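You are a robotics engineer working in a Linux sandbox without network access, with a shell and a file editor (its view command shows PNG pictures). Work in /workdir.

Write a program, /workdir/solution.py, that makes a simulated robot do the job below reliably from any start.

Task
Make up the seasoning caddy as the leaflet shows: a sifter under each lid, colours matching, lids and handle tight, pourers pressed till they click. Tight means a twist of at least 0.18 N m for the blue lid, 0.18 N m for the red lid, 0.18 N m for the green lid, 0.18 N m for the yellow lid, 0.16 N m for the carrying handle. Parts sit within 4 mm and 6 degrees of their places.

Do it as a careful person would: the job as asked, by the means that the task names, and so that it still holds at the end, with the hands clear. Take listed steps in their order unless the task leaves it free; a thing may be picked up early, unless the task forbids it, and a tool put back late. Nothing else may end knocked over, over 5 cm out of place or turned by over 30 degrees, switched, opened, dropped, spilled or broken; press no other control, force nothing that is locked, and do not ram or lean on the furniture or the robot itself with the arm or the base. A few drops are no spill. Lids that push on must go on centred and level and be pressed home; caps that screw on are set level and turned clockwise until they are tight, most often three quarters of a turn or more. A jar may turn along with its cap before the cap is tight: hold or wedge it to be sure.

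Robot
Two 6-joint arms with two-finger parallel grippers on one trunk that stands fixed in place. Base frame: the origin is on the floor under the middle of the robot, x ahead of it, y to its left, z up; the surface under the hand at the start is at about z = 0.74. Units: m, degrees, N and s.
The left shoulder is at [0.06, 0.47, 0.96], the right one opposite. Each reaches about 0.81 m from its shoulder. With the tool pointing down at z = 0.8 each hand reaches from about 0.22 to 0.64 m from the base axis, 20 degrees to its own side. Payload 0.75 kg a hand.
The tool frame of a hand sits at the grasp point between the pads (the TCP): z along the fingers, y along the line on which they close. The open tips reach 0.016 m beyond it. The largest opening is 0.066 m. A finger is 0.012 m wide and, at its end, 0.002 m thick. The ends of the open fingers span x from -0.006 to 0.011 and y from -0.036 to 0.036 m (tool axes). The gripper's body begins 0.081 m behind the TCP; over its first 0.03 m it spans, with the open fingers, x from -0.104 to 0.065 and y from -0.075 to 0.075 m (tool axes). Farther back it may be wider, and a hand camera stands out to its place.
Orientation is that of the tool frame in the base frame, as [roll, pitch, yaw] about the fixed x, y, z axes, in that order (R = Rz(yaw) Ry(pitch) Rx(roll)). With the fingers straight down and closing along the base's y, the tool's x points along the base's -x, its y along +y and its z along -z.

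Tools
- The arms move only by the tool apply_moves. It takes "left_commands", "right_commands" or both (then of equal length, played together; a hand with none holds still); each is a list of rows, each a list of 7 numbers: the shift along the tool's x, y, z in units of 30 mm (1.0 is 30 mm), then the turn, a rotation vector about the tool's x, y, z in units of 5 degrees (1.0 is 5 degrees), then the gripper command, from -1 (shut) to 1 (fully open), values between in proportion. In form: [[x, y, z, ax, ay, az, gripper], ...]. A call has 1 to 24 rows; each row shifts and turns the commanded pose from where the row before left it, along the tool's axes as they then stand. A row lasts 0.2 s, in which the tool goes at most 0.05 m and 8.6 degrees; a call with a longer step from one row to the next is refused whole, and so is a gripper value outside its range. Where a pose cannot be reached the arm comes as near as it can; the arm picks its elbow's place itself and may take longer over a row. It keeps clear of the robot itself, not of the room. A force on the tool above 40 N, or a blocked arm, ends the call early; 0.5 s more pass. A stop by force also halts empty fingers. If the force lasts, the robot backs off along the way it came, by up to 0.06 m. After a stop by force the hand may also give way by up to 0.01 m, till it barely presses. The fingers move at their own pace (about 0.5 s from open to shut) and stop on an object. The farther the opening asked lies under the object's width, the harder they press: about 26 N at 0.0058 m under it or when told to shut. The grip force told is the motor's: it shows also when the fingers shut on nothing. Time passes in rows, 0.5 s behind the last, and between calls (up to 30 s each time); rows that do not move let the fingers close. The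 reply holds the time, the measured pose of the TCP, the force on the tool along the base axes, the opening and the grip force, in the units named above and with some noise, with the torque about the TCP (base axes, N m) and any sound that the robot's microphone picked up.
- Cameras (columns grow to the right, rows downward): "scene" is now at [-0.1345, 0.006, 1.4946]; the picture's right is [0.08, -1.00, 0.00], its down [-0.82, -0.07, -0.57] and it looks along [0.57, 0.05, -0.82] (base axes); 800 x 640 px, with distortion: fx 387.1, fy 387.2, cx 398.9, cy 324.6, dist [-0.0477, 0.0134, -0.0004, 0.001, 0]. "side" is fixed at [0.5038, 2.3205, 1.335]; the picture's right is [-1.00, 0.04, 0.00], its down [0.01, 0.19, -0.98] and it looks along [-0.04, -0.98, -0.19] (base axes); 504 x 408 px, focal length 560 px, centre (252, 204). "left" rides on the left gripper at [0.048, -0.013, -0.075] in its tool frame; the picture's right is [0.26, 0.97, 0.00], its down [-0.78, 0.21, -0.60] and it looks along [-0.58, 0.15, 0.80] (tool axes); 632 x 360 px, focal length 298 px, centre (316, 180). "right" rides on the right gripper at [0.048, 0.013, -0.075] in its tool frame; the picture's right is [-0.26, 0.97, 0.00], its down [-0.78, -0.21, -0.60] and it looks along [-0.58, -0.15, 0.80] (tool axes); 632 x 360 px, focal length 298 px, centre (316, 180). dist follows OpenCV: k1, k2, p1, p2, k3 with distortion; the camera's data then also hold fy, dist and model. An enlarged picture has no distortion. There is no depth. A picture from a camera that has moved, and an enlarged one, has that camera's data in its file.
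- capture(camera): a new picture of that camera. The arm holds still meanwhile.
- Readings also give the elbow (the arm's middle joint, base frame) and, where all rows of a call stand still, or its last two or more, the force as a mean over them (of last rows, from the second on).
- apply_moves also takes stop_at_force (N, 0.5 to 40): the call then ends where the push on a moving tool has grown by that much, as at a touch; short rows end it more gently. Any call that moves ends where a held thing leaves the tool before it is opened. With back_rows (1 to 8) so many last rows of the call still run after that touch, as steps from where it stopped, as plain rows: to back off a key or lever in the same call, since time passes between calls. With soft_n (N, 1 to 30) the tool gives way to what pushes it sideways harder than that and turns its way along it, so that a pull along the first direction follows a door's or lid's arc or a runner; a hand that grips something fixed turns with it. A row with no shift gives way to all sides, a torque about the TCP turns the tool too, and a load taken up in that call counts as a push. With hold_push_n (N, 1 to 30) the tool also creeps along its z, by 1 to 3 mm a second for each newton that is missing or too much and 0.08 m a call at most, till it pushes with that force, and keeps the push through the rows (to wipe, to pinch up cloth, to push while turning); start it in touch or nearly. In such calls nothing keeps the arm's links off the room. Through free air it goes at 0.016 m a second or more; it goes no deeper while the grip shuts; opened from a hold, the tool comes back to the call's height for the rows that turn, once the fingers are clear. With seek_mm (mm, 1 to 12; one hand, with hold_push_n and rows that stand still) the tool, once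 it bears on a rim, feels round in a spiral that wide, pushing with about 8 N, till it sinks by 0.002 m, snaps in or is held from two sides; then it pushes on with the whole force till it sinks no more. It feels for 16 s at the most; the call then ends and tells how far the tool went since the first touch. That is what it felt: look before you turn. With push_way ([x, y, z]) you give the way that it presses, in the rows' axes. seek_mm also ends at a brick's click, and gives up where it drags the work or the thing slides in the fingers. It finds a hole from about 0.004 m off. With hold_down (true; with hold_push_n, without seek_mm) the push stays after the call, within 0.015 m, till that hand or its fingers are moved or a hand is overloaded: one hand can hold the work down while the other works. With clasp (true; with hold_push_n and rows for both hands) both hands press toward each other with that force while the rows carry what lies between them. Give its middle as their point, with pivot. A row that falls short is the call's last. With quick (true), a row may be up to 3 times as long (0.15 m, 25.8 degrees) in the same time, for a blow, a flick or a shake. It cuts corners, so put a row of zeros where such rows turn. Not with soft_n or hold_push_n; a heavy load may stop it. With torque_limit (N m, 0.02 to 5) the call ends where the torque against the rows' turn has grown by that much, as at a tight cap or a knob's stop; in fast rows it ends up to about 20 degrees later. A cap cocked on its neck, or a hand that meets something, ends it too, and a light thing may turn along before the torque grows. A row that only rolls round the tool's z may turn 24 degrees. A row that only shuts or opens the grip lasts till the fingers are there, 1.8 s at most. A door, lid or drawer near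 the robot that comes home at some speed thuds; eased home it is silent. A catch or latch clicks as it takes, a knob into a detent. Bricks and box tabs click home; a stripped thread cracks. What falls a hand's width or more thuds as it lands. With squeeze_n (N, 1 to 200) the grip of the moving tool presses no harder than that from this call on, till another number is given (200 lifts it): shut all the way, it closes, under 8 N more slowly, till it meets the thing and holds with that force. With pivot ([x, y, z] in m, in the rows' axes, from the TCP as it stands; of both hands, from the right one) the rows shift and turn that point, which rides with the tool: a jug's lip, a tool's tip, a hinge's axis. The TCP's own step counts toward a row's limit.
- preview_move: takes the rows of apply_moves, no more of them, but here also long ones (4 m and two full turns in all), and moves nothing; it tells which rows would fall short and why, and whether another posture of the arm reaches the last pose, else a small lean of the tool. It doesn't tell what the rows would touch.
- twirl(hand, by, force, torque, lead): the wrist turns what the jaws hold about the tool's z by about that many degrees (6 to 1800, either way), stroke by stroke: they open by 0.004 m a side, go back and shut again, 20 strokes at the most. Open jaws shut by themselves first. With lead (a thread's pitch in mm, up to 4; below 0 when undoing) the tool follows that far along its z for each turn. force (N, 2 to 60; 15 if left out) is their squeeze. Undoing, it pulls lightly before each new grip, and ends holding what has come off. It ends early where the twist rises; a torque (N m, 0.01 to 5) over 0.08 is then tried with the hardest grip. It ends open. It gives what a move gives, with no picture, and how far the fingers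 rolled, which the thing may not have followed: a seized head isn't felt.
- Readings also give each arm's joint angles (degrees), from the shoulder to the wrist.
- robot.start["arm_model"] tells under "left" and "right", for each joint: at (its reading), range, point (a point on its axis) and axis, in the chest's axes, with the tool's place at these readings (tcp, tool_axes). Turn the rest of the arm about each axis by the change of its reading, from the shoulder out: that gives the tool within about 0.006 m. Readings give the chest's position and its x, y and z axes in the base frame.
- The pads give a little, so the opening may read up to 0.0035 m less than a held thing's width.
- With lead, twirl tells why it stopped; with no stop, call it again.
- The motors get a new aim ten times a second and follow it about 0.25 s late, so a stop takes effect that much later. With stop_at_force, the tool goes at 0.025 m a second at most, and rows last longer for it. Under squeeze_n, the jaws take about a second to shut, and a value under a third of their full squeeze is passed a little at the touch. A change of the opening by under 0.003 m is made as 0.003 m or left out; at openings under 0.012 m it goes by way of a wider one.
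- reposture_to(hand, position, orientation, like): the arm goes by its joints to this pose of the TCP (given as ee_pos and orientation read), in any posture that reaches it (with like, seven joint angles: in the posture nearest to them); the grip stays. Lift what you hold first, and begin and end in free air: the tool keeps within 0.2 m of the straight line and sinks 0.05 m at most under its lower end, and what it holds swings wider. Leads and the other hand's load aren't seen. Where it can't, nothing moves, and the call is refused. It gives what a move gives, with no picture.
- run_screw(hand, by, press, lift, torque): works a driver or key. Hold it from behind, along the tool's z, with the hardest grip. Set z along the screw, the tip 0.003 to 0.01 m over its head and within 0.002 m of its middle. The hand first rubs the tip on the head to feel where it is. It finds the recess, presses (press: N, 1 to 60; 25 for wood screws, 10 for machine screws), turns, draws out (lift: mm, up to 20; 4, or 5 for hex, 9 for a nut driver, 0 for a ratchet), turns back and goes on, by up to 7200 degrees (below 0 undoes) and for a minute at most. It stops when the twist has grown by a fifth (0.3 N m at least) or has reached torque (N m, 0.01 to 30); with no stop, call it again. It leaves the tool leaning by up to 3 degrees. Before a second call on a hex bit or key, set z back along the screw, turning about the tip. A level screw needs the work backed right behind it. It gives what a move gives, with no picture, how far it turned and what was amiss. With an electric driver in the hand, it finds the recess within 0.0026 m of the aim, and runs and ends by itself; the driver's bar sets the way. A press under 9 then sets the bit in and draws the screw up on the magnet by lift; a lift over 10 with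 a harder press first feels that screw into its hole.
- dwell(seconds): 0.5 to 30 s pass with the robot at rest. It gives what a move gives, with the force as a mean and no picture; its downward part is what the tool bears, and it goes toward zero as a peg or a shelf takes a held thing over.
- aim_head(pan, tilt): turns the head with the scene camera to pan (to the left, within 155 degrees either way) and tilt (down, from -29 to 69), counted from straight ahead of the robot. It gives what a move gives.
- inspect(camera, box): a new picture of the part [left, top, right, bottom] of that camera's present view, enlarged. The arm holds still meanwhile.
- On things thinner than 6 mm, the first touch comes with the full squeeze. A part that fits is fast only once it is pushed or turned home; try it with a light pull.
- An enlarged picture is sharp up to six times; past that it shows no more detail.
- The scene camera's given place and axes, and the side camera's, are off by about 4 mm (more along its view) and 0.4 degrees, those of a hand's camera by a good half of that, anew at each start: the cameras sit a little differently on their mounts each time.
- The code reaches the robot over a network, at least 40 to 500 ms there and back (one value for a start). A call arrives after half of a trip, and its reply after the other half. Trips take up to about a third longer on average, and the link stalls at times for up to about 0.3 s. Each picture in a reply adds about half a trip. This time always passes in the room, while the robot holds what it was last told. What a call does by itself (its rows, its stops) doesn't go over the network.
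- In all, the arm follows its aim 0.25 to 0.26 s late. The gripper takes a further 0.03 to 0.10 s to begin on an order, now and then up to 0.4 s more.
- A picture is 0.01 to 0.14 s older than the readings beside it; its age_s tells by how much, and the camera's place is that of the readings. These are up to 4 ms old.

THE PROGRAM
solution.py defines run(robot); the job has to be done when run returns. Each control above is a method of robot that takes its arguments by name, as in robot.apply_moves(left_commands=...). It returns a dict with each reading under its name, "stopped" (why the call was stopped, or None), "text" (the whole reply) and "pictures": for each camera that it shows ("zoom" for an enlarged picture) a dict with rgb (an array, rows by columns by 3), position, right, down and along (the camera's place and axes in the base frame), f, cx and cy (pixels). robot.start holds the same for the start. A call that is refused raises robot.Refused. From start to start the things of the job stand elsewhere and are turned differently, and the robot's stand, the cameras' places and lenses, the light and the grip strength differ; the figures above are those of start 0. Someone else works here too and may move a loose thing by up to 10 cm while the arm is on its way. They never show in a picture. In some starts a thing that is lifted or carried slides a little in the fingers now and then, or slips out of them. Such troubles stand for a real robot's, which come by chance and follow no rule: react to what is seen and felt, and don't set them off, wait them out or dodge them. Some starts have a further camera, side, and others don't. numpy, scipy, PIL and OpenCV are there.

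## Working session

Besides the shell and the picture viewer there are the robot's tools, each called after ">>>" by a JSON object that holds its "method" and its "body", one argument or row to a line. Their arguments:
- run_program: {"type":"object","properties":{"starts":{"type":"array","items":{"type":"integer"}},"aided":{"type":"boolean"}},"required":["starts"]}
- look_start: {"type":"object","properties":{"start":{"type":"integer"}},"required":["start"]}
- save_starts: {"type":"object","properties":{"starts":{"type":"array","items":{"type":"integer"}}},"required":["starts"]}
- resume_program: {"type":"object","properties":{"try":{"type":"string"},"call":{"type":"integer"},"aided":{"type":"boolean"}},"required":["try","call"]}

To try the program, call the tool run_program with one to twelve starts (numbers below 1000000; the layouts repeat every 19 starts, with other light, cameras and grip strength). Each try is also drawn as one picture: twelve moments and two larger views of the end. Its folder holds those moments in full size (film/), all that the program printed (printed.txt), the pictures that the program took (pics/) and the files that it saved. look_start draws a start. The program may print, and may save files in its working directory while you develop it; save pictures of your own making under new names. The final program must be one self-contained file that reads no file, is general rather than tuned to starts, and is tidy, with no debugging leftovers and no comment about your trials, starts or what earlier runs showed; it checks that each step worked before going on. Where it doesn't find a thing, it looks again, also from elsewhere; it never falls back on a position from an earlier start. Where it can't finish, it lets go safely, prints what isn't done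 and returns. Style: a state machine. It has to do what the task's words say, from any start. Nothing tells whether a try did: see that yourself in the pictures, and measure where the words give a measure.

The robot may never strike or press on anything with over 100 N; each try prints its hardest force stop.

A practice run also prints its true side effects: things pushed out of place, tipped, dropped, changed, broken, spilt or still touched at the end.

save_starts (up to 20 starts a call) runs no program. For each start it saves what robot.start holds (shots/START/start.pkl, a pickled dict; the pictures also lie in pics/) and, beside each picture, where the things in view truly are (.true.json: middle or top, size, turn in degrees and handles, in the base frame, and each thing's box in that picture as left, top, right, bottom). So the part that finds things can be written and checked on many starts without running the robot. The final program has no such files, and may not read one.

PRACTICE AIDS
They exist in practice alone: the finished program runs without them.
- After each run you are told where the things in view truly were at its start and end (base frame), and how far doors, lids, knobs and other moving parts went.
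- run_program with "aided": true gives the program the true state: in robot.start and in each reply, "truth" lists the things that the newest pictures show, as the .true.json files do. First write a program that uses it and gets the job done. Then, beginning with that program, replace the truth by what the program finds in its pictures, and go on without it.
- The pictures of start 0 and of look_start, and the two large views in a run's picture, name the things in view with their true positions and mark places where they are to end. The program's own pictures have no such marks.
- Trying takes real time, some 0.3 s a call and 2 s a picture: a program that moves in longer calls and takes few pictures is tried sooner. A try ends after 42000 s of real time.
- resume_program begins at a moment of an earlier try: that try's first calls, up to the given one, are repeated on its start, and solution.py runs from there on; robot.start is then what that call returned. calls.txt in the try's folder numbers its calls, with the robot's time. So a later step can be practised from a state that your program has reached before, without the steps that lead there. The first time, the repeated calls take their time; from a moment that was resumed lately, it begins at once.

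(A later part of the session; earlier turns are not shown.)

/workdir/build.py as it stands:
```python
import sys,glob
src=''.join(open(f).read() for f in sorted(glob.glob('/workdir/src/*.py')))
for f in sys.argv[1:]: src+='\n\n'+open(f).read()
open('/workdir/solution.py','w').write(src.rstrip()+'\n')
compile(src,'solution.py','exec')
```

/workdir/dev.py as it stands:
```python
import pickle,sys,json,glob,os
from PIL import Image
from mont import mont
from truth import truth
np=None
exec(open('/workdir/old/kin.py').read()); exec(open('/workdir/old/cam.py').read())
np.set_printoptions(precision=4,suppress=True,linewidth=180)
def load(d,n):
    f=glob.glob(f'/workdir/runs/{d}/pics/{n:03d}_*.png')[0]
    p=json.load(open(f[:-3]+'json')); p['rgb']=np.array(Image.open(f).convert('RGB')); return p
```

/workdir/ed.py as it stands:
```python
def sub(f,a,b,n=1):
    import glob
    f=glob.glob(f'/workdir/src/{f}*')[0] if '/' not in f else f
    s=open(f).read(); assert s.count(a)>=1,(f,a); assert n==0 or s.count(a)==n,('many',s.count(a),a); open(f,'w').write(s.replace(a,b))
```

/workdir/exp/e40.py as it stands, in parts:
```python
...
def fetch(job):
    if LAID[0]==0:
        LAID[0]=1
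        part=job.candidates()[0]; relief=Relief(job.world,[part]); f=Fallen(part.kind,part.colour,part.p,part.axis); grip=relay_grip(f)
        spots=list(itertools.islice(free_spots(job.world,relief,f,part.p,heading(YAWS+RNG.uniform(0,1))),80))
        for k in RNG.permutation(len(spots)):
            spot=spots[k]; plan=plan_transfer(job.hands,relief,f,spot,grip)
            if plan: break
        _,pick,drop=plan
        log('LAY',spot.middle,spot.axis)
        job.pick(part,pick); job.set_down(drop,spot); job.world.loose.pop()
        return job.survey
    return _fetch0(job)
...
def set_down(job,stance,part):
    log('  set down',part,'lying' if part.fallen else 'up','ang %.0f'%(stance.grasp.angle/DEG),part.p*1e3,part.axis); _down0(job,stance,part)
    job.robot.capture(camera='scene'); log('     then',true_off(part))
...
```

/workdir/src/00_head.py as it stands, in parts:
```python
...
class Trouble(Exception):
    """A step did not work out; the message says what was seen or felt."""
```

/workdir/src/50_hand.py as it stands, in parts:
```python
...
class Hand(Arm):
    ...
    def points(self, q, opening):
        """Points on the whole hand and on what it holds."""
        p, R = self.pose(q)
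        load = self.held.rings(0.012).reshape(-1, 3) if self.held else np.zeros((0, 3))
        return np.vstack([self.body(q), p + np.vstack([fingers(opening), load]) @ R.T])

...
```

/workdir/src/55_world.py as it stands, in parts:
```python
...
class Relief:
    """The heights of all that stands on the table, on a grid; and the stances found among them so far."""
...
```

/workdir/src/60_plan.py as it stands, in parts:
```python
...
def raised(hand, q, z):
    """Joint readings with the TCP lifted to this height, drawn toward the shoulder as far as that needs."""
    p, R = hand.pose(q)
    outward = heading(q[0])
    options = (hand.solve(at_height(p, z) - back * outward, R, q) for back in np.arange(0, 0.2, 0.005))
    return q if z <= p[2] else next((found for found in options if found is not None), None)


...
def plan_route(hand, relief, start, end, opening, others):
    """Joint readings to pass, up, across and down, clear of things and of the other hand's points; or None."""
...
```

>>> {"method": "run_program", "body": {
  "starts": [0,1,2,3],
  "aided": true
}}

```text
start 0: the program ran to its end; ended at 303 s after 139 calls; force stops 0; side effects: none; picture: runs/080_start0/film.png
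truly, at the start (base frame, m): bamboo caddy middle [0.448, -0.01, 0.761], turned -170.0 degrees; salt jar middle [0.466, 0.286, 0.779], turned 54.0 degrees; sifter middle [0.468, -0.296, 0.749], turned -125.0 degrees; chilli jar middle [0.309, 0.276, 0.775], turned -66.0 degrees; sifter middle [0.37, -0.37, 0.749], turned 69.0 degrees; pepper jar middle [0.398, 0.29, 0.779], turned -90.0 degrees; sifter middle [0.372, -0.442, 0.749], turned 88.0 degrees; cumin jar middle [0.488, 0.375, 0.779], turned -90.0 degrees; sifter middle [0.328, -0.295, 0.745], turned 90.0 degrees; soy cruet middle [0.555, 0.277, 0.796], turned 126.0 degrees; vinegar cruet middle [0.561, 0.371, 0.796], turned -94.0 degrees; toothpick holder middle [0.555, 0.214, 0.774], turned -81.0 degrees; blue lid middle [0.592, -0.358, 0.755], turned -87.0 degrees; red lid middle [0.573, -0.435, 0.755], turned -90.0 degrees; green lid middle [0.488, -0.435, 0.755], turned -90.0 degrees; yellow lid middle [0.515, -0.372, 0.755], turned 86.0 degrees
truly, at the end (base frame, m): bamboo caddy middle [0.392, 0.053, 0.761], turned -14.0 degrees; salt jar middle [0.466, 0.286, 0.779], turned 55.0 degrees; sifter middle [0.468, -0.296, 0.749], turned -125.0 degrees; chilli jar middle [0.309, 0.276, 0.775], turned -66.0 degrees; sifter middle [0.37, -0.37, 0.749], turned 69.0 degrees; pepper jar middle [0.398, 0.29, 0.779], turned -90.0 degrees; sifter middle [0.372, -0.442, 0.749], turned 88.0 degrees; cumin jar middle [0.488, 0.375, 0.779], turned -90.0 degrees; sifter middle [0.328, -0.295, 0.745], turned 90.0 degrees; soy cruet middle [0.555, 0.277, 0.796], turned 126.0 degrees; vinegar cruet middle [0.561, 0.371, 0.796], turned -94.0 degrees; toothpick holder middle [0.449, 0.079, 0.782], turned -16.0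 degrees; blue lid middle [0.592, -0.358, 0.755], turned -87.0 degrees; red lid middle [0.573, -0.435, 0.755], turned -90.0 degrees; green lid middle [0.488, -0.435, 0.755], turned -90.0 degrees; yellow lid middle [0.515, -0.372, 0.755], turned 86.0 degrees
holder: no free way for the left hand
holder: done
The caddy is made up.

start 1: the program ran to its end; ended at 262 s after 124 calls; force stops 0; side effects: none; picture: runs/080_start1/film.png
truly, at the start (base frame, m): bamboo caddy middle [0.452, 0.16, 0.761], turned -177.0 degrees; salt jar middle [0.488, 0.305, 0.779], turned -90.0 degrees; sifter middle [0.398, -0.151, 0.749], turned -90.0 degrees; chilli jar middle [0.384, 0.466, 0.779], turned -155.0 degrees; sifter middle [0.398, -0.217, 0.749], turned -90.0 degrees; pepper jar middle [0.376, 0.38, 0.779], turned -91.0 degrees; sifter middle [0.388, -0.328, 0.749], turned 85.0 degrees; cumin jar middle [0.488, 0.475, 0.779], turned -90.0 degrees; sifter middle [0.325, -0.182, 0.745], turned -35.0 degrees; soy cruet middle [0.549, 0.37, 0.796], turned -13.0 degrees; vinegar cruet middle [0.578, 0.475, 0.796], turned -90.0 degrees; toothpick holder middle [0.561, 0.287, 0.774], turned 18.0 degrees; blue lid middle [0.488, -0.165, 0.755], turned -90.0 degrees; red lid middle [0.589, -0.337, 0.755], turned 3.0 degrees; green lid middle [0.495, -0.276, 0.755], turned 76.0 degrees; yellow lid middle [0.564, -0.25, 0.755], turned 93.0 degrees
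truly, at the end (base frame, m): bamboo caddy middle [0.393, 0.078, 0.761], turned -8.0 degrees; salt jar middle [0.488, 0.305, 0.779], turned -90.0 degrees; sifter middle [0.398, -0.151, 0.749], turned -90.0 degrees; chilli jar middle [0.384, 0.466, 0.779], turned -155.0 degrees; sifter middle [0.398, -0.217, 0.749], turned -90.0 degrees; pepper jar middle [0.376, 0.38, 0.779], turned -91.0 degrees; sifter middle [0.388, -0.328, 0.749], turned 85.0 degrees; cumin jar middle [0.488, 0.475, 0.779], turned -90.0 degrees; sifter middle [0.325, -0.182, 0.745], turned -35.0 degrees; soy cruet middle [0.549, 0.37, 0.796], turned -12.0 degrees; vinegar cruet middle [0.578, 0.475, 0.796], turned -90.0 degrees; toothpick holder middle [0.449, 0.112, 0.782], turned -51.0 degrees; blue lid middle [0.488, -0.165, 0.755], turned -90.0 degrees; red lid middle [0.589, -0.337, 0.755], turned 3.0 degrees; green lid middle [0.495, -0.276, 0.755], turned 76.0 degrees; yellow lid middle [0.564, -0.25, 0.755], turned 93.0 degrees
holder: no free way for the left hand
holder: done
The caddy is made up.

start 2: the program ran to its end; ended at 277 s after 139 calls; force stops 0; side effects: none; picture: runs/080_start2/film.png
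truly, at the start (base frame, m): bamboo caddy middle [0.433, 0.011, 0.761], turned -126.0 degrees; salt jar middle [0.493, 0.253, 0.779], turned 91.0 degrees; sifter middle [0.399, -0.226, 0.749], turned -88.0 degrees; chilli jar middle [0.388, 0.426, 0.779], turned 3.0 degrees; sifter middle [0.423, -0.285, 0.749], turned 62.0 degrees; pepper jar middle [0.379, 0.357, 0.779], turned -59.0 degrees; sifter middle [0.416, -0.348, 0.749], turned -107.0 degrees; cumin jar middle [0.493, 0.371, 0.779], turned -79.0 degrees; sifter middle [0.405, -0.424, 0.749], turned -88.0 degrees; soy cruet middle [0.576, 0.325, 0.796], turned -91.0 degrees; vinegar cruet middle [0.577, 0.41, 0.796], turned -91.0 degrees; toothpick holder middle [0.597, 0.269, 0.774], turned 163.0 degrees; blue lid middle [0.49, -0.237, 0.755], turned -88.0 degrees; red lid middle [0.6, -0.304, 0.755], turned 50.0 degrees; green lid middle [0.495, -0.407, 0.755], turned -88.0 degrees; yellow lid middle [0.522, -0.339, 0.755], turned 15.0 degrees
truly, at the end (base frame, m): bamboo caddy middle [0.394, 0.078, 0.761], turned -12.0 degrees; salt jar middle [0.493, 0.253, 0.779], turned 91.0 degrees; sifter middle [0.399, -0.226, 0.749], turned -88.0 degrees; chilli jar middle [0.388, 0.426, 0.779], turned 3.0 degrees; sifter middle [0.423, -0.285, 0.749], turned 62.0 degrees; pepper jar middle [0.379, 0.357, 0.779], turned -59.0 degrees; sifter middle [0.416, -0.348, 0.749], turned -107.0 degrees; cumin jar middle [0.493, 0.371, 0.779], turned -79.0 degrees; sifter middle [0.405, -0.424, 0.749], turned -88.0 degrees; soy cruet middle [0.576, 0.325, 0.796], turned -91.0 degrees; vinegar cruet middle [0.577, 0.41, 0.796], turned -91.0 degrees; toothpick holder middle [0.452, 0.108, 0.782], turned 63.0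 degrees; blue lid middle [0.49, -0.237, 0.755], turned -88.0 degrees; red lid middle [0.6, -0.304, 0.755], turned 50.0 degrees; green lid middle [0.495, -0.407, 0.755], turned -88.0 degrees; yellow lid middle [0.522, -0.339, 0.755], turned 15.0 degrees
holder: no free way for the left hand
holder: done
The caddy is made up.

start 3: the program ran to its end; ended at 255 s after 108 calls; force stops 0; side effects: none; picture: runs/080_start3/film.png
truly, at the start (base frame, m): bamboo caddy middle [0.44, 0.164, 0.761], turned 173.0 degrees; salt jar middle [0.325, 0.402, 0.775], turned 58.0 degrees; sifter middle [0.436, -0.046, 0.749], turned 28.0 degrees; chilli jar middle [0.411, 0.59, 0.779], turned 147.0 degrees; sifter middle [0.398, -0.117, 0.749], turned -90.0 degrees; pepper jar middle [0.393, 0.479, 0.779], turned -57.0 degrees; sifter middle [0.325, -0.148, 0.745], turned -94.0 degrees; cumin jar middle [0.488, 0.575, 0.779], turned -90.0 degrees; sifter middle [0.418, -0.204, 0.749], turned 171.0 degrees; soy cruet middle [0.666, 0.596, 0.792], turned 162.0 degrees; vinegar cruet middle [0.578, 0.575, 0.796], turned -90.0 degrees; toothpick holder middle [0.602, 0.38, 0.774], turned -118.0 degrees; blue lid middle [0.518, -0.069, 0.755], turned -36.0 degrees; red lid middle [0.598, -0.181, 0.755], turned -126.0 degrees; green lid middle [0.488, -0.235, 0.755], turned -90.0 degrees; yellow lid middle [0.488, -0.15, 0.755], turned -90.0 degrees
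truly, at the end (base frame, m): bamboo caddy middle [0.381, 0.101, 0.761], turned -6.0 degrees; salt jar middle [0.325, 0.402, 0.775], turned 58.0 degrees; sifter middle [0.436, -0.046, 0.749], turned 28.0 degrees; chilli jar middle [0.411, 0.59, 0.779], turned 147.0 degrees; sifter middle [0.398, -0.117, 0.749], turned -90.0 degrees; pepper jar middle [0.393, 0.479, 0.779], turned -57.0 degrees; sifter middle [0.325, -0.148, 0.745], turned -94.0 degrees; cumin jar middle [0.488, 0.575, 0.779], turned -90.0 degrees; sifter middle [0.418, -0.204, 0.749], turned 171.0 degrees; soy cruet middle [0.666, 0.596, 0.792], turned 162.0 degrees; vinegar cruet middle [0.578, 0.575, 0.796], turned -90.0 degrees; toothpick holder middle [0.606, 0.381, 0.774], turned -118.0 degrees; blue lid middle [0.518, -0.069, 0.755], turned -36.0 degrees; red lid middle [0.598, -0.181, 0.755], turned -126.0 degrees; green lid middle [0.488, -0.235, 0.755], turned -90.0 degrees; yellow lid middle [0.488, -0.15, 0.755], turned -90.0 degrees
holder: no free way for the left hand
holder: no free way for the left hand
holder: no free way for the left hand
holder: no free way for the left hand
holder: no free way for the left hand
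holder: no free way for the left hand
holder: no free way for the left hand
holder: no free way for the left hand
holder: no free way for the left hand
holder: no free way for the left hand
holder: no free way for the left hand
holder: no free way for the left hand
holder: no free way for the left hand
Not done: holder
```

```bash
cd /workdir && for s in 0 3; do grep -v "caddy" runs/080_start$s/dev.log | cut -c1-170 | head -30; done; sed -n '/^def raised/,/^def work_cost/p' src/60_plan.py; sed -n '/def withdraw/,/def stroke/p;/def take/,/def release/p' src/50_hand.py
```

```text
[88 205s] checkpoint fetch holder 221MB
[88 205s] LAY [ 0.37 -0.06  0.75] [-0.92  0.4   0.  ]
[91 221s]   refind holder [ 0.2  -0.66  0.18] turn 0 plain 0.79 TRUE-est [ 7.2  0.2 -0.6] tilt 0/0
[97 229s]   set down holder lying ang -45 [398.88 -71.37 755.  ] [-0.92  0.4   0.  ]
[97 229s] TROUBLE fetch holder no free way for the left hand
[97 229s] checkpoint recover holder 221MB
[100 233s]   set down holder up ang -45 [412.74 540.   740.  ] [0. 0. 1.]
[109 250s]      then TRUE-est [ 7.3  0.  -0.5] tilt 0/0
[114 256s] checkpoint fetch holder 221MB
[116 266s]   refind holder [-1.59 -0.91 -0.11] turn 0 plain 0.83 TRUE-est [ 8.9  0.9 -0.4] tilt 0/0
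[123 277s] checkpoint place holder 221MB
[125 283s]   load holder shift [-0.25  0.21 -0.17] axis [ 0.19  0.03 -0.07] clar 0.71 w 28.5 ang 20 TRUE-est [ 6.   0.2 -0.4] tilt 0/0 True
[125 283s]        REL holder l -0.4 -0.1
[127 285s]   load holder shift [ 0.05 -0.01 -0.01] axis [-0.09  0.04  0.03] clar 0.69 w 28.5 ang 20 TRUE-est [ 6.1  0.2 -0.5] tilt 1/1 True
[127 285s]        REL holder l -0.3 -0.1
[131 289s]   load holder shift [0.02 0.2  0.05] axis [-0.12 -0.21  0.04] clar 0.78 w 28.5 ang 20 TRUE-est [5.8 0.2 0.4] tilt 0/0 True
[135 293s]   seated holder l20 [-1.23 -0.72  0.19] [-0.41  0.15] plain 0.71 TRUE-est [ 6.3  0.2 -0.7] tilt 0/0
[139 302s] checkpoint finish clearing the hands 221MB
[72 181s] checkpoint fetch holder 220MB
[72 181s] LAY [0.47 0.26 0.75] [ 0.57 -0.82  0.  ]
[75 197s]   refind holder [ 4.86 12.71  0.05] turn 0 plain 0.74 TRUE-est [-17.9 -20.3  -0.5] tilt 0/0
[80 205s]   set down holder lying ang 60 [452.03 283.37 754.77] [ 0.57 -0.82  0.  ]
[80 205s] TROUBLE fetch holder no free way for the left hand
[80 205s] checkpoint recover holder 220MB
[83 209s]   set down holder up ang 60 [588.34 140.   740.  ] [0. 0. 1.]
[83 209s] TROUBLE recover holder no free way for the left hand
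[83 209s] checkpoint recover holder 220MB
[86 213s]   set down holder up ang 60 [588.34 140.   740.  ] [0. 0. 1.]
[86 213s] TROUBLE recover holder no free way for the left hand
[86 213s] checkpoint recover holder 220MB
[89 218s]   set down holder up ang 60 [588.34 140.   740.  ] [0. 0. 1.]
[89 218s] TROUBLE recover holder no free way for the left hand
[89 218s] checkpoint recover holder 220MB
[92 222s]   set down holder up ang 60 [588.34 140.   740.  ] [0. 0. 1.]
[92 222s] TROUBLE recover holder no free way for the left hand
[92 222s] checkpoint recover holder 220MB
[95 227s]   set down holder up ang 60 [588.34 140.   740.  ] [0. 0. 1.]
[95 227s] TROUBLE recover holder no free way for the left hand
[95 227s] checkpoint recover holder 220MB
[97 230s]   set down holder up ang 60 [588.34 140.   740.  ] [0. 0. 1.]
[97 230s] TROUBLE recover holder no free way for the left hand
[97 230s] checkpoint recover holder 220MB
[98 232s]   set down holder up ang 60 [588.34 140.   740.  ] [0. 0. 1.]
[98 232s] TROUBLE recover holder no free way for the left hand
[98 232s] checkpoint recover holder 220MB
[99 234s]   set down holder up ang 60 [588.34 140.   740.  ] [0. 0. 1.]
[99 234s] TROUBLE recover holder no free way for the left hand
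[99 234s] checkpoint recover holder 220MB
def raised(hand, q, z):
    """Joint readings with the TCP lifted to this height, drawn toward the shoulder as far as that needs."""
    p, R = hand.pose(q)
    outward = heading(q[0])
    options = (hand.solve(at_height(p, z) - back * outward, R, q) for back in np.arange(0, 0.2, 0.005))
    return q if z <= p[2] else next((found for found in options if found is not None), None)


def viewpoint(relief, stance, point, height):
    """Joint readings at least this high over a stance from which the camera sees a point well; or None.

    If need be, the hand leans less than in the stance, and is drawn back toward the shoulder.
    """
    hand, lean = stance.hand, rot_vector(between(-UP, stance.R[:, 2]))
    heights = height + np.arange(0, 0.12, 0.012)
    for back, less, z, share in itertools.product((0, 0.015, 0.03, 0.05), (0, 0.4, 0.8), heights, (1.0, 0.6, 0.0)):
        p, R = stance.p + z * UP, rot(-less * lean) @ stance.R
        # The point is to show midway between the fingers, and not beyond their tips.
        x, y, _ = (point - p) @ R
        shift = np.linalg.lstsq(R[:2, :2].T, [share * max(x + 0.008, 0), y], rcond=0.2)[0]
        q = hand.solve(p + np.r_[shift, 0] - back * heading(stance.q[0]), R, stance.q)
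        if q is not None and hand.frames(q, point) and relief.clears(hand.points(q, OPEN), 0.008, 0.008):
            return q
    return None


def plan_lookouts(world, hand, aside):
    """Spots all over a hand's half of the table, each with joint readings from which its camera sees it aslant.

    As far as the arm allows, the line of sight is turned by the angle aside from the way to the spot.
    """
    relief, (lens, axes) = Relief(world), hand.mount()
    for y, x in itertools.product(-hand.side * np.array([0.0, 0.2, 0.4, 0.6]), (0.32, 0.56)):
        spot = np.array([x, y + world.caddy.p[1] / 2, TABLE])
        for way, tilt in itertools.product(aside + np.array([0, -40, 40, -80, 80, -120, 120]) * DEG, (10 * DEG, 0)):
            R = hand_axes(bearing(spot - hand.shoulder) + way, tilt)
            q = hand.solve(spot - 0.34 * R @ axes @ unit([0, -0.15, 1]) - R @ lens, R, margin=5 * DEG)
            if q is not None and relief.clears(hand.points(q, OPEN), 0.03, 0.03):
                yield spot, q
                break


def plan_route(hand, relief, start, end, opening, others):
    """Joint readings to pass, up, across and down, clear of things and of the other hand's points; or None."""
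    tree = cKDTree(others)

    def gap(points):
        return tree.query(points, distance_upper_bound=0.05)[0].min()

    def passable(a, b, margin, above, least_gap, tilt):
        count = int(max(norm(hand.pose(a)[0] - hand.pose(b)[0]) / 0.012, np.abs(a - b).max() / (5 * DEG))) + 2
        for q in np.linspace(a, b, count)[1:-1]:
            points = hand.points(q, opening)
            if not relief.clears(points, margin, above) or gap(points) < least_gap:
                return False
            if hand.held and hand.held.kind in ("jar", "cruet", "holder") and not hand.held.fallen:
                if hand.carried(hand.pose(q)).axis[2] < np.cos(tilt):
                    return False
        return True

    apart = min(0.0375, *(gap(hand.points(q, opening)) for q in (start, end)))
    low, high = sorted(hand.pose(q)[0][2] for q in (start, end))
    # Where there is no other way, the hand may brush something as it rises, pass nearer to the other hand,
    # and tilt an open vessel further.
    leeways = (0.0, 0.8 * apart, 14 * DEG), (0.05, 0.6 * apart, 40 * DEG)
    for (dip, *limits), z in itertools.product(leeways, np.arange(low, max(high, 1.1), 0.025)):
        a, b = raised(hand, start, z), raised(hand, end, z)
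        if a is not None and b is not None and passable(a, b, 0.016, 0.015, *limits):
            if passable(start, a, 0.002, -dip, *limits) and passable(b, end, 0.002, 0.0, *limits):
                return [start, a, b, end]
    return None


def work_cost(world, x, y, yaw):
    def withdraw(self):
        """Stops pushing, lets go of all but a part that it carries, and rises."""
        self.ease()
        if not self.held and self.opening < self.width + 0.002:
            self.grip(min(self.width + 0.012, OPEN))
        self.rise(0.05 if self.held else 0.08)

    # -- what it holds

    def take(self, part, grasp):
    def take(self, part, grasp):
        """Closes the fingers on a part; they draw it to the middle between them."""
        """Closes the fingers on a part; they draw it to the middle between them."""
        self.close_on(width_at(part, grasp.height))
        self.close_on(width_at(part, grasp.height))
        held = part.into(*self.pose())
        held = part.into(*self.pose())
        self.held = held.posed(held.at(grasp.height) * [1, 0, 1], held.axis * [1, 0, 1], grasp.height)
        self.held = held.posed(held.at(grasp.height) * [1, 0, 1], held.axis * [1, 0, 1], grasp.height)
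        self.grasp = grasp
        self.grasp = grasp


    def carried(self, pose=None):
    def carried(self, pose=None):
        """The held part, where it is with the tool at this pose."""
        """The held part, where it is with the tool at this pose."""
        return self.held.out_of(*(pose or self.pose()))
        return self.held.out_of(*(pose or self.pose()))


    def has_load(self):
    def has_load(self):
        return self.width > width_at(self.held, self.grasp.height) - 0.008
        return self.width > width_at(self.held, self.grasp.height) - 0.008


    def check_load(self):
    def check_load(self):
        if not self.has_load():
        if not self.has_load():
            raise Trouble(f"the {self.held} has left the {self.name} hand")
            raise Trouble(f"the {self.held} has left the {self.name} hand")


    def see_load(self, view):
    def see_load(self, view):
        """Finds out from a view how the held part now lies in the fingers. False if it has slid or turned in them."""
        """Finds out from a view how the held part now lies in the fingers. False if it has slid or turned in them."""
        self.check_load()
        self.check_load()
        (p, R), last, height = self.pose(), self.carried(), self.grasp.height
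        (p, R), last, height = self.pose(), self.carried(), self.grasp.height
        across = np.cross(last.axis, R[:, 1])
        across = np.cross(last.axis, R[:, 1])
        spread = SLIDES.get(last.kind, (0.004, 0.0012, 2 * DEG))
        spread = SLIDES.get(last.kind, (0.004, 0.0012, 2 * DEG))
        lean = R * [DEG, min(spread[2] - DEG, 3 * DEG), DEG]
        lean = R * [DEG, min(spread[2] - DEG, 3 * DEG), DEG]


        def toll(shifts, turn):
        def toll(shifts, turn):
            """How much plainer the part must show for such a slide to be believed."""
            """How much plainer the part must show for such a slide to be believed."""
            off = np.hypot(np.hypot(shifts @ last.axis / spread[0], shifts @ across / spread[1]), turn / spread[2])
            off = np.hypot(np.hypot(shifts @ last.axis / spread[0], shifts @ across / spread[1]), turn / spread[2])
            return 0.02 * off + 0.08 * np.clip(off - 0.4, 0, 0.6)
            return 0.02 * off + 0.08 * np.clip(off - 0.4, 0, 0.6)


        def fitted(start):
        def fitted(start):
            return fit_part(view, start, R * [0.0015, 0.0007, 0.0015], lean, (0.002, 0.001, 0.001))
            return fit_part(view, start, R * [0.0015, 0.0007, 0.0015], lean, (0.002, 0.001, 0.001))


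        shifts = level_grid((-0.018, -0.009), (0.0091, 0.0091), 0, 0.0015).reshape(-1, 3) @ [last.axis, across, 0 * UP]
        shifts = level_grid((-0.018, -0.009), (0.0091, 0.0091), 0, 0.0015).reshape(-1, 3) @ [last.axis, across, 0 * UP]
        turns = np.arange(-30, 31, 3) * DEG
        turns = np.arange(-30, 31, 3) * DEG
        poses = [last.turned(rot(turn * R[:, 1]), height) for turn in turns]
        poses = [last.turned(rot(turn * R[:, 1]), height) for turn in turns]
        scores = np.array([pose.contrast(view, shifts, 0.0012, 2) - toll(shifts, turn)
        scores = np.array([pose.contrast(view, shifts, 0.0012, 2) - toll(shifts, turn)
                           for pose, turn in zip(poses, turns)])
                           for pose, turn in zip(poses, turns)])
        starts = [last]
        starts = [last]
        for _ in range(4):
        for _ in range(4):
            k, j = np.unravel_index(scores.argmax(), scores.shape)
            k, j = np.unravel_index(scores.argmax(), scores.shape)
            starts.append(poses[k].shifted(shifts[j]))
            starts.append(poses[k].shifted(shifts[j]))
            scores[np.ix_(np.abs(turns - turns[k]) < 4 * DEG, norm(shifts - shifts[j]) < 0.003)] = -1
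            scores[np.ix_(np.abs(turns - turns[k]) < 4 * DEG, norm(shifts - shifts[j]) < 0.003)] = -1
        part = max(map(fitted, starts), key=lambda fit: fit.clarity(view) - toll(fit.at(height) - last.at(height),
        part = max(map(fitted, starts), key=lambda fit: fit.clarity(view) - toll(fit.at(height) - last.at(height),
                                                                                 angle_between(fit.axis, last.axis)))
                                                                                 angle_between(fit.axis, last.axis)))
        if part.kind == "handle":
        if part.kind == "handle":
            # Its long shaft may also sway toward one of the fingers.
            # Its long shaft may also sway toward one of the fingers.
            sways = {sway: part.turned(rot(sway * across), height) for sway in np.arange(-8, 8.1, 0.5) * DEG}
            sways = {sway: part.turned(rot(sway * across), height) for sway in np.arange(-8, 8.1, 0.5) * DEG}
            part = fitted(sways[max(sways, key=lambda sway: sways[sway].plainness(view) - 0.3 * abs(sway))])
            part = fitted(sways[max(sways, key=lambda sway: sways[sway].plainness(view) - 0.3 * abs(sway))])
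        if part.clarity(view) < FAINT:
        if part.clarity(view) < FAINT:
            raise Trouble(f"the {self.held} is not made out in the {self.name} hand")
            raise Trouble(f"the {self.held} is not made out in the {self.name} hand")
        self.held = part.into(p, R)
        self.held = part.into(p, R)
        return norm(part.at(height) - last.at(height)) < 0.004 and angle_between(part.axis, last.axis) < 4 * DEG
        return norm(part.at(height) - last.at(height)) < 0.004 and angle_between(part.axis, last.axis) < 4 * DEG


    def placing(self, foot, near, axis=UP):
    def placing(self, foot, near, axis=UP):
        """The tool pose nearest to the axes `near` that puts the held part's foot there, along this axis."""
        """The tool pose nearest to the axes `near` that puts the held part's foot there, along this axis."""
        R = between(near @ self.held.axis, axis) @ near
        R = between(near @ self.held.axis, axis) @ near
        return foot - R @ self.held.p, R
        return foot - R @ self.held.p, R
```

```bash
cd /workdir && cat > tmp/e.py <<'EOF'
from ed import sub
sub('80', '''    def travel(self, hand, q, opening=None):
        """Takes a hand over everything to these joint readings."""
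        hand.opening = opening or hand.opening
        other = self.other(hand)
        route = None if q is None else plan_route(hand, Relief(self.world), hand.q, q, max(hand.opening, hand.width),
                                                  other.points(other.q, other.width))
        if route is None:
''', '''    def route(self, hand, q):
        """A free way for a hand to these joint readings, or None."""
        other = self.other(hand)
        return None if q is None else plan_route(hand, Relief(self.world), hand.q, q, max(hand.opening, hand.width),
                                                 other.points(other.q, other.width))

    def travel(self, hand, q, opening=None):
        """Takes a hand over everything to these joint readings."""
        hand.opening = opening or hand.opening
        route = self.route(hand, q)
        if route is None:
''')
sub('80', '''        if not options:
            raise Trouble(f"the {hand.name} hand finds no place for the {hand.held}")
        self.set_down(*min(options, key=lambda option: option[0].cost))
''', '''        for stance, spot in sorted(options, key=lambda option: option[0].cost):
            if self.route(hand, raised(hand, stance.q, stance.p[2] + 0.032)):
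                self.set_down(stance, spot)
                return
        raise Trouble(f"the {hand.name} hand finds no place for the {hand.held}")
''')
EOF
PYTHONPATH=. python3 tmp/e.py
sed -i 's/job.pick(part,pick); job.set_down/job.pick(part,pick); H=pick.hand; H.held=Fallen(part.kind,part.colour,H.held.p,H.held.axis); job.set_down/' exp/e40.py; python3 build.py exp/dev.py exp/e40.py
```

```text
(no output)
```

>>> {"method": "run_program", "body": {
  "starts": [0,1,2,4],
  "aided": true
}}

```text
start 0: the program ran to its end; ended at 339 s after 153 calls; force stops 0; side effects: none; picture: runs/081_start0/film.png
truly, at the start (base frame, m): bamboo caddy middle [0.448, -0.01, 0.761], turned -170.0 degrees; salt jar middle [0.466, 0.286, 0.779], turned 54.0 degrees; sifter middle [0.468, -0.296, 0.749], turned -125.0 degrees; chilli jar middle [0.309, 0.276, 0.775], turned -66.0 degrees; sifter middle [0.37, -0.37, 0.749], turned 69.0 degrees; pepper jar middle [0.398, 0.29, 0.779], turned -90.0 degrees; sifter middle [0.372, -0.442, 0.749], turned 88.0 degrees; cumin jar middle [0.488, 0.375, 0.779], turned -90.0 degrees; sifter middle [0.328, -0.295, 0.745], turned 90.0 degrees; soy cruet middle [0.555, 0.277, 0.796], turned 126.0 degrees; vinegar cruet middle [0.561, 0.371, 0.796], turned -94.0 degrees; toothpick holder middle [0.555, 0.214, 0.774], turned -81.0 degrees; blue lid middle [0.592, -0.358, 0.755], turned -87.0 degrees; red lid middle [0.573, -0.435, 0.755], turned -90.0 degrees; green lid middle [0.488, -0.435, 0.755], turned -90.0 degrees; yellow lid middle [0.515, -0.372, 0.755], turned 86.0 degrees
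truly, at the end (base frame, m): bamboo caddy middle [0.39, 0.059, 0.761], turned -12.0 degrees; salt jar middle [0.466, 0.287, 0.779], turned 54.0 degrees; sifter middle [0.468, -0.296, 0.749], turned -125.0 degrees; chilli jar middle [0.309, 0.276, 0.775], turned -66.0 degrees; sifter middle [0.37, -0.37, 0.749], turned 69.0 degrees; pepper jar middle [0.398, 0.291, 0.779], turned -90.0 degrees; sifter middle [0.372, -0.442, 0.749], turned 88.0 degrees; cumin jar middle [0.488, 0.376, 0.779], turned -90.0 degrees; sifter middle [0.328, -0.295, 0.745], turned 90.0 degrees; soy cruet middle [0.555, 0.277, 0.796], turned 125.0 degrees; vinegar cruet middle [0.561, 0.371, 0.796], turned -94.0 degrees; toothpick holder middle [0.447, 0.088, 0.782], turned -172.0 degrees; blue lid middle [0.592, -0.358, 0.755], turned -87.0 degrees; red lid middle [0.573, -0.435, 0.755], turned -90.0 degrees; green lid middle [0.488, -0.435, 0.755], turned -90.0 degrees; yellow lid middle [0.515, -0.372, 0.755], turned 86.0 degrees
holder: the left hand was stopped: stopped in row 7 (left hand): the held thing left the tool; the commanded pose is now the measured one
holder: done
The caddy is made up.

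start 1: the program crashed; ended at 174 s after 74 calls; force stops 0; side effects: none; picture: runs/081_start1/film.png
truly, at the start (base frame, m): bamboo caddy middle [0.452, 0.16, 0.761], turned -177.0 degrees; salt jar middle [0.488, 0.305, 0.779], turned -90.0 degrees; sifter middle [0.398, -0.151, 0.749], turned -90.0 degrees; chilli jar middle [0.384, 0.466, 0.779], turned -155.0 degrees; sifter middle [0.398, -0.217, 0.749], turned -90.0 degrees; pepper jar middle [0.376, 0.38, 0.779], turned -91.0 degrees; sifter middle [0.388, -0.328, 0.749], turned 85.0 degrees; cumin jar middle [0.488, 0.475, 0.779], turned -90.0 degrees; sifter middle [0.325, -0.182, 0.745], turned -35.0 degrees; soy cruet middle [0.549, 0.37, 0.796], turned -13.0 degrees; vinegar cruet middle [0.578, 0.475, 0.796], turned -90.0 degrees; toothpick holder middle [0.561, 0.287, 0.774], turned 18.0 degrees; blue lid middle [0.488, -0.165, 0.755], turned -90.0 degrees; red lid middle [0.589, -0.337, 0.755], turned 3.0 degrees; green lid middle [0.495, -0.276, 0.755], turned 76.0 degrees; yellow lid middle [0.564, -0.25, 0.755], turned 93.0 degrees
truly, at the end (base frame, m): bamboo caddy middle [0.392, 0.078, 0.761], turned -8.0 degrees; salt jar middle [0.488, 0.305, 0.779], turned -90.0 degrees; sifter middle [0.398, -0.151, 0.749], turned -90.0 degrees; chilli jar middle [0.384, 0.466, 0.779], turned -155.0 degrees; sifter middle [0.398, -0.217, 0.749], turned -90.0 degrees; pepper jar middle [0.376, 0.38, 0.779], turned -91.0 degrees; sifter middle [0.388, -0.328, 0.749], turned 85.0 degrees; cumin jar middle [0.488, 0.475, 0.779], turned -90.0 degrees; sifter middle [0.325, -0.182, 0.745], turned -35.0 degrees; soy cruet middle [0.549, 0.37, 0.796], turned -13.0 degrees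; vinegar cruet middle [0.578, 0.475, 0.796], turned -90.0 degrees; toothpick holder middle [0.561, 0.287, 0.774], turned 18.0 degrees; blue lid middle [0.488, -0.165, 0.755], turned -90.0 degrees; red lid middle [0.589, -0.337, 0.755], turned 3.0 degrees; green lid middle [0.495, -0.276, 0.755], turned 76.0 degrees; yellow lid middle [0.564, -0.25, 0.755], turned 93.0 degrees
Traceback (most recent call last):
  File "solution.py", line 2835, in run
    job=begin(robot); only(job,'holder'); drive(job,job.set_up)
                                          ~~~~~^^^^^^^^^^^^^^^^
  File "solution.py", line 2784, in drive
    try: state=state()
               ~~~~~^^
  File "solution.py", line 2820, in fetch
    job.pick(part,pick); H=pick.hand; H.held=Fallen(part.kind,part.colour,H.held.p,H.held.axis); job.set_down(drop,spot); job.world.loose.pop()
                                                                          ^^^^^^^^
AttributeError: 'NoneType' object has no attribute 'p'

start 2: the program ran to its end; ended at 320 s after 154 calls; force stops 0; side effects: none; picture: runs/081_start2/film.png
truly, at the start (base frame, m): bamboo caddy middle [0.433, 0.011, 0.761], turned -126.0 degrees; salt jar middle [0.493, 0.253, 0.779], turned 91.0 degrees; sifter middle [0.399, -0.226, 0.749], turned -88.0 degrees; chilli jar middle [0.388, 0.426, 0.779], turned 3.0 degrees; sifter middle [0.423, -0.285, 0.749], turned 62.0 degrees; pepper jar middle [0.379, 0.357, 0.779], turned -59.0 degrees; sifter middle [0.416, -0.348, 0.749], turned -107.0 degrees; cumin jar middle [0.493, 0.371, 0.779], turned -79.0 degrees; sifter middle [0.405, -0.424, 0.749], turned -88.0 degrees; soy cruet middle [0.576, 0.325, 0.796], turned -91.0 degrees; vinegar cruet middle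 [0.577, 0.41, 0.796], turned -91.0 degrees; toothpick holder middle [0.597, 0.269, 0.774], turned 163.0 degrees; blue lid middle [0.49, -0.237, 0.755], turned -88.0 degrees; red lid middle [0.6, -0.304, 0.755], turned 50.0 degrees; green lid middle [0.495, -0.407, 0.755], turned -88.0 degrees; yellow lid middle [0.522, -0.339, 0.755], turned 15.0 degrees
truly, at the end (base frame, m): bamboo caddy middle [0.395, 0.077, 0.761], turned -15.0 degrees; salt jar middle [0.493, 0.253, 0.779], turned 91.0 degrees; sifter middle [0.399, -0.226, 0.749], turned -88.0 degrees; chilli jar middle [0.388, 0.426, 0.779], turned 3.0 degrees; sifter middle [0.423, -0.285, 0.749], turned 62.0 degrees; pepper jar middle [0.379, 0.357, 0.779], turned -59.0 degrees; sifter middle [0.416, -0.348, 0.749], turned -107.0 degrees; cumin jar middle [0.493, 0.371, 0.779], turned -79.0 degrees; sifter middle [0.405, -0.424, 0.749], turned -88.0 degrees; soy cruet middle [0.576, 0.325, 0.796], turned -91.0 degrees; vinegar cruet middle [0.577, 0.41, 0.796], turned -91.0 degrees; toothpick holder middle [0.453, 0.102, 0.782], turned -6.0 degrees; blue lid middle [0.49, -0.237, 0.755], turned -88.0 degrees; red lid middle [0.6, -0.304, 0.755], turned 50.0 degrees; green lid middle [0.495, -0.407, 0.755], turned -88.0 degrees; yellow lid middle [0.522, -0.339, 0.755], turned 15.0 degrees
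holder: done
The caddy is made up.

start 4: the program ran to its end; ended at 520 s after 223 calls; force stops 0; side effects: none; picture: runs/081_start4/film.png
truly, at the start (base frame, m): bamboo caddy middle [0.447, 0.159, 0.761], turned -161.0 degrees; salt jar middle [0.47, 0.352, 0.779], turned -64.0 degrees; sifter middle [0.398, -0.101, 0.749], turned -90.0 degrees; chilli jar middle [0.398, 0.525, 0.779], turned -90.0 degrees; sifter middle [0.398, -0.167, 0.749], turned -90.0 degrees; pepper jar middle [0.413, 0.453, 0.779], turned -60.0 degrees; sifter middle [0.327, -0.303, 0.745], turned -53.0 degrees; cumin jar middle [0.324, 0.474, 0.775], turned -115.0 degrees; sifter middle [0.398, -0.299, 0.749], turned -90.0 degrees; soy cruet middle [0.562, 0.449, 0.796], turned 101.0 degrees; vinegar cruet middle [0.666, 0.524, 0.792], turned 48.0 degrees; toothpick holder middle [0.553, 0.372, 0.774], turned -30.0 degrees; blue lid middle [0.488, -0.115, 0.755], turned -90.0 degrees; red lid middle [0.595, -0.196, 0.755], turned 49.0 degrees; green lid middle [0.488, -0.285, 0.755], turned -90.0 degrees; yellow lid middle [0.468, -0.212, 0.755], turned 28.0 degrees
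truly, at the end (base frame, m): bamboo caddy middle [0.391, 0.082, 0.761], turned -6.0 degrees; salt jar middle [0.47, 0.352, 0.779], turned -64.0 degrees; sifter middle [0.398, -0.101, 0.749], turned -90.0 degrees; chilli jar middle [0.398, 0.525, 0.779], turned -90.0 degrees; sifter middle [0.398, -0.167, 0.749], turned -90.0 degrees; pepper jar middle [0.413, 0.453, 0.779], turned -60.0 degrees; sifter middle [0.327, -0.303, 0.745], turned -53.0 degrees; cumin jar middle [0.324, 0.474, 0.775], turned -115.0 degrees; sifter middle [0.398, -0.299, 0.749], turned -90.0 degrees; soy cruet middle [0.562, 0.449, 0.796], turned 101.0 degrees; vinegar cruet middle [0.666, 0.524, 0.792], turned 48.0 degrees; toothpick holder middle [0.444, 0.117, 0.782], turned -109.0 degrees; blue lid middle [0.488, -0.115, 0.755], turned -90.0 degrees; red lid middle [0.595, -0.196, 0.755], turned 49.0 degrees; green lid middle [0.488, -0.285, 0.755], turned -90.0 degrees; yellow lid middle [0.468, -0.212, 0.755], turned 28.0 degrees
holder: done
The caddy is made up.
```

```bash
cd /workdir && for s in 0 1 2 4; do echo == $s; grep -v "caddy\|REL\|checkpoint" runs/081_start$s/dev.log | cut -c1-150 | head -30; done
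```

```text
== 0
[107 244s] LAY [0.57 0.54 0.75] [ 0.11 -0.99  0.  ]
[110 262s]   refind holder [ 0.21 -0.2   0.15] turn 0 plain 0.80 TRUE-est [ 6.9 -0.5 -0.6] tilt 0/0
[117 270s]   set down holder lying ang -45 [569.52 568.32 754.9 ] [ 0.11 -0.99  0.  ]
[118 273s] TEXT ['heard: thud', 'stopped in row 7 (left hand): the held thing left the tool; the commanded pose is now the measured one']
[118 273s] TROUBLE fetch holder the left hand was stopped: stopped in row 7 (left hand): the held thing left the tool; the commanded pose is now the m
[129 287s]   found Part holder [548.09 215.25 774.49] [0. 0. 1.] match 0.79 ev 28 TRUE-est [ 7.9 -0.2 -0.5] tilt 0/0
[132 304s]   refind holder [0.38 0.18 0.14] turn 0 plain 0.70 TRUE-est [ 7.5 -0.4 -0.6] tilt 0/0
[139 318s]   load holder shift [0.02 0.07 0.23] axis [-0.35  0.33  0.13] clar 0.71 w 28.5 ang 20 TRUE-est [6.1 0.6 0.3] tilt 0/1 True
[141 320s]   load holder shift [ 0.02 -0.01  0.07] axis [-0.12  0.04  0.04] clar 0.71 w 28.5 ang 20 TRUE-est [5.8 0.8 0.4] tilt 0/1 True
[145 325s]   load holder shift [-0.41  0.18 -0.1 ] axis [ 0.72 -0.28 -0.25] clar 0.78 w 28.5 ang 20 TRUE-est [6.3 0.4 0.3] tilt 1/1 True
[149 329s]   seated holder l20 [-0.29 -0.05  0.34] [-0.16  0.15] plain 0.67 TRUE-est [ 6.4  0.5 -0.8] tilt 0/0
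== 1
[71 159s] LAY [0.42 0.58 0.75] [0.01 1.   0.  ]
[74 174s]   refind holder [-1.61 -2.56  0.09] turn 179 plain 0.83 TRUE-est [-3.8  3.4 -0.6] tilt 0/179
== 2
[84 178s] LAY [0.37 0.54 0.75] [0.26 0.97 0.  ]
[87 193s]   refind holder [ 0.56  0.58 -0.02] turn 0 plain 0.62 TRUE-est [ 3.3 -4.2 -0.4] tilt 0/0
[92 199s]   set down holder lying ang 45 [364.9  512.47 754.87] [0.26 0.97 0.  ]
[101 213s]      then TRUE-est [ 3.2 -3.9  0.1] tilt 90/90
[109 217s]   found Fallen holder [368.87 538.12 758.85] [0.25 0.97 0.01] match 0.82 ev 30 TRUE-est [ 7.1 -0.1 -3.9] tilt 90/90
[111 254s]   refind holder [ 3.76  3.42 -3.  ] turn 2 plain 0.84 TRUE-est [ 3.4 -3.5 -0.9] tilt 90/92
[117 262s]   load holder shift [-1.31 -0.13  0.13] axis [ 0.62  0.2  -0.6 ] clar 0.64 w 28.5 ang 45 TRUE-est [ 3.8 -5.1 -1.2] tilt 90/91 True
[117 262s]   set down holder up ang 45 [532.28 540.   740.  ] [0. 0. 1.]
[126 276s]      then TRUE-est [ 5.7 -6.  -0.5] tilt 0/0
[132 292s]   refind holder [ 2.   -2.44 -0.3 ] turn 0 plain 0.78 TRUE-est [ 3.7 -3.6 -0.2] tilt 0/0
[140 304s]   load holder shift [-0.42  0.14  0.15] axis [ 0.21 -0.19 -0.08] clar 0.65 w 28.9 ang 20 TRUE-est [ 3.3 -2.5  0.3] tilt 0/0 True
[142 305s]   load holder shift [ 0.04 -0.02 -0.09] axis [ 0.06 -0.01 -0.02] clar 0.68 w 28.9 ang 20 TRUE-est [ 3.4 -3.3 -0.2] tilt 0/0 True
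[146 308s]   load holder shift [-0.02  0.07  0.04] axis [-0.08 -0.09  0.03] clar 0.75 w 28.9 ang 20 TRUE-est [ 3.  -3.3  0.8] tilt 0/0 True
[150 312s]   seated holder l20 [-0.59  0.07  0.14] [-0.19  0.21] plain 0.64 TRUE-est [ 3.4 -3.9 -0.6] tilt 0/0
== 4
[71 163s] LAY [0.58 0.18 0.75] [-0.41  0.91  0.  ]
[74 178s]   refind holder [ 0.07 -0.26 -0.11] turn 0 plain 0.87 TRUE-est [-5.8 -4.6 -0.4] tilt 0/0
[80 185s]   set down holder lying ang -45 [592.89 153.97 754.99] [-0.41  0.91  0.  ]
[91 201s]      then TRUE-est [-3.5 -6.8  0. ] tilt 90/90
[100 210s]   found Fallen holder [568.44 173.47 758.64] [ 0.37 -0.93  0.06] match 0.79 ev 20 TRUE-est [ 8.6  1.5 -3.6] tilt 90/86
[103 258s]   refind holder [13.98  5.67 -3.41] turn 3 plain 0.95 TRUE-est [-5.4 -4.1 -0.2] tilt 90/88
[110 268s]   load holder shift [-2.84  1.56  4.8 ] axis [ 0.21 -1.92 -4.77] clar 0.67 w 28.3 ang 90 TRUE-est [-7.6 -3.4  2.2] tilt 90/84 False
[110 268s]   set down holder lying ang 90 [392.78 220.   755.  ] [1. 0. 0.]
[116 279s]      then TRUE-est [-5.3 -5.   0. ] tilt 90/90
[124 306s]   refind holder [ 1.37  1.71 -0.57] turn 8 plain 0.73 TRUE-est [-6.7 -6.7  0.6] tilt 90/90
[126 313s]   refind holder [-0.67 -0.47  0.25] turn 3 plain 0.74 TRUE-est [-6.  -6.2  0.3] tilt 90/87
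[133 324s]   load holder shift [0.18 0.5  0.08] axis [-0.1  -0.9   0.12] clar 0.77 w 28.4 ang 45 TRUE-est [-6.8 -4.9 -0.3] tilt 90/87 True
[133 324s]   set down holder up ang 45 [461.28 220.   740.  ] [0. 0. 1.]
[143 339s]      then TRUE-est [-5.3 -6.   0.5] tilt 180/0
[150 361s]   refind holder [-1.39 -0.08  0.53] turn 180 plain 0.94 TRUE-est [-5.2 -5.4 -0. ] tilt 180/180
[152 381s]   refind holder [ 0.43 -0.49 -1.78] turn 1 plain 0.93 TRUE-est [-5.6 -5.   1.8] tilt 180/180
[159 391s]   load holder shift [ 0.58 -0.39 -1.62] axis [0.16 0.21 0.16] clar 0.91 w 28.3 ang 135 TRUE-est [-5.3 -4.2  0.1] tilt 179/179 True
[159 391s]   set down holder lying ang 135 [489.78 260.   755.  ] [-1.  0.  0.]
[169 406s]      then TRUE-est [-6.3 -9.   0. ] tilt 90/90
[177 442s]   refind holder [ 0.35  0.51 -0.34] turn 1 plain 0.95 TRUE-est [-5.4 -5.2  0.1] tilt 90/91
[184 452s]   load holder shift [ 2.47 -0.14 -1.25] axis [-3.49  0.21  3.8 ] clar 0.86 w 28.3 ang 45 TRUE-est [-4.7 -4.4  1.8] tilt 90/96 False
[184 452s]   set down holder up ang 45 [501.28 260.   740.  ] [0. 0. 1.]
[193 469s]      then TRUE-est [-3.3 -4.  -0.5] tilt 0/0
[200 490s]   refind holder [ 0.25 -0.32 -0.21] turn 0 plain 0.86 TRUE-est [-6.3 -4.8 -0.3] tilt 0/0
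[208 500s]   load holder shift [-0.05  0.35  0.08] axis [ 0.22 -0.41 -0.08] clar 0.72 w 28.3 ang 20 TRUE-est [-6.  -3.9  0.5] tilt 0/1 True
[210 502s]   load holder shift [ 0.06 -0.02 -0.16] axis [ 0.09 -0.02 -0.03] clar 0.71 w 28.3 ang 20 TRUE-est [-6.6 -4.3  0.4] tilt 1/1 True
[215 507s]   load holder shift [-0.09  0.12  0.03] axis [ 0.04 -0.1  -0.01] clar 0.78 w 28.3 ang 20 TRUE-est [-5.9 -3.7  0.6] tilt 0/1 True
[219 510s]   seated holder l20 [-1.    0.09  0.  ] [-0.4   0.26] plain 0.71 TRUE-est [-5.7 -3.8 -0.5] tilt 0/0
```

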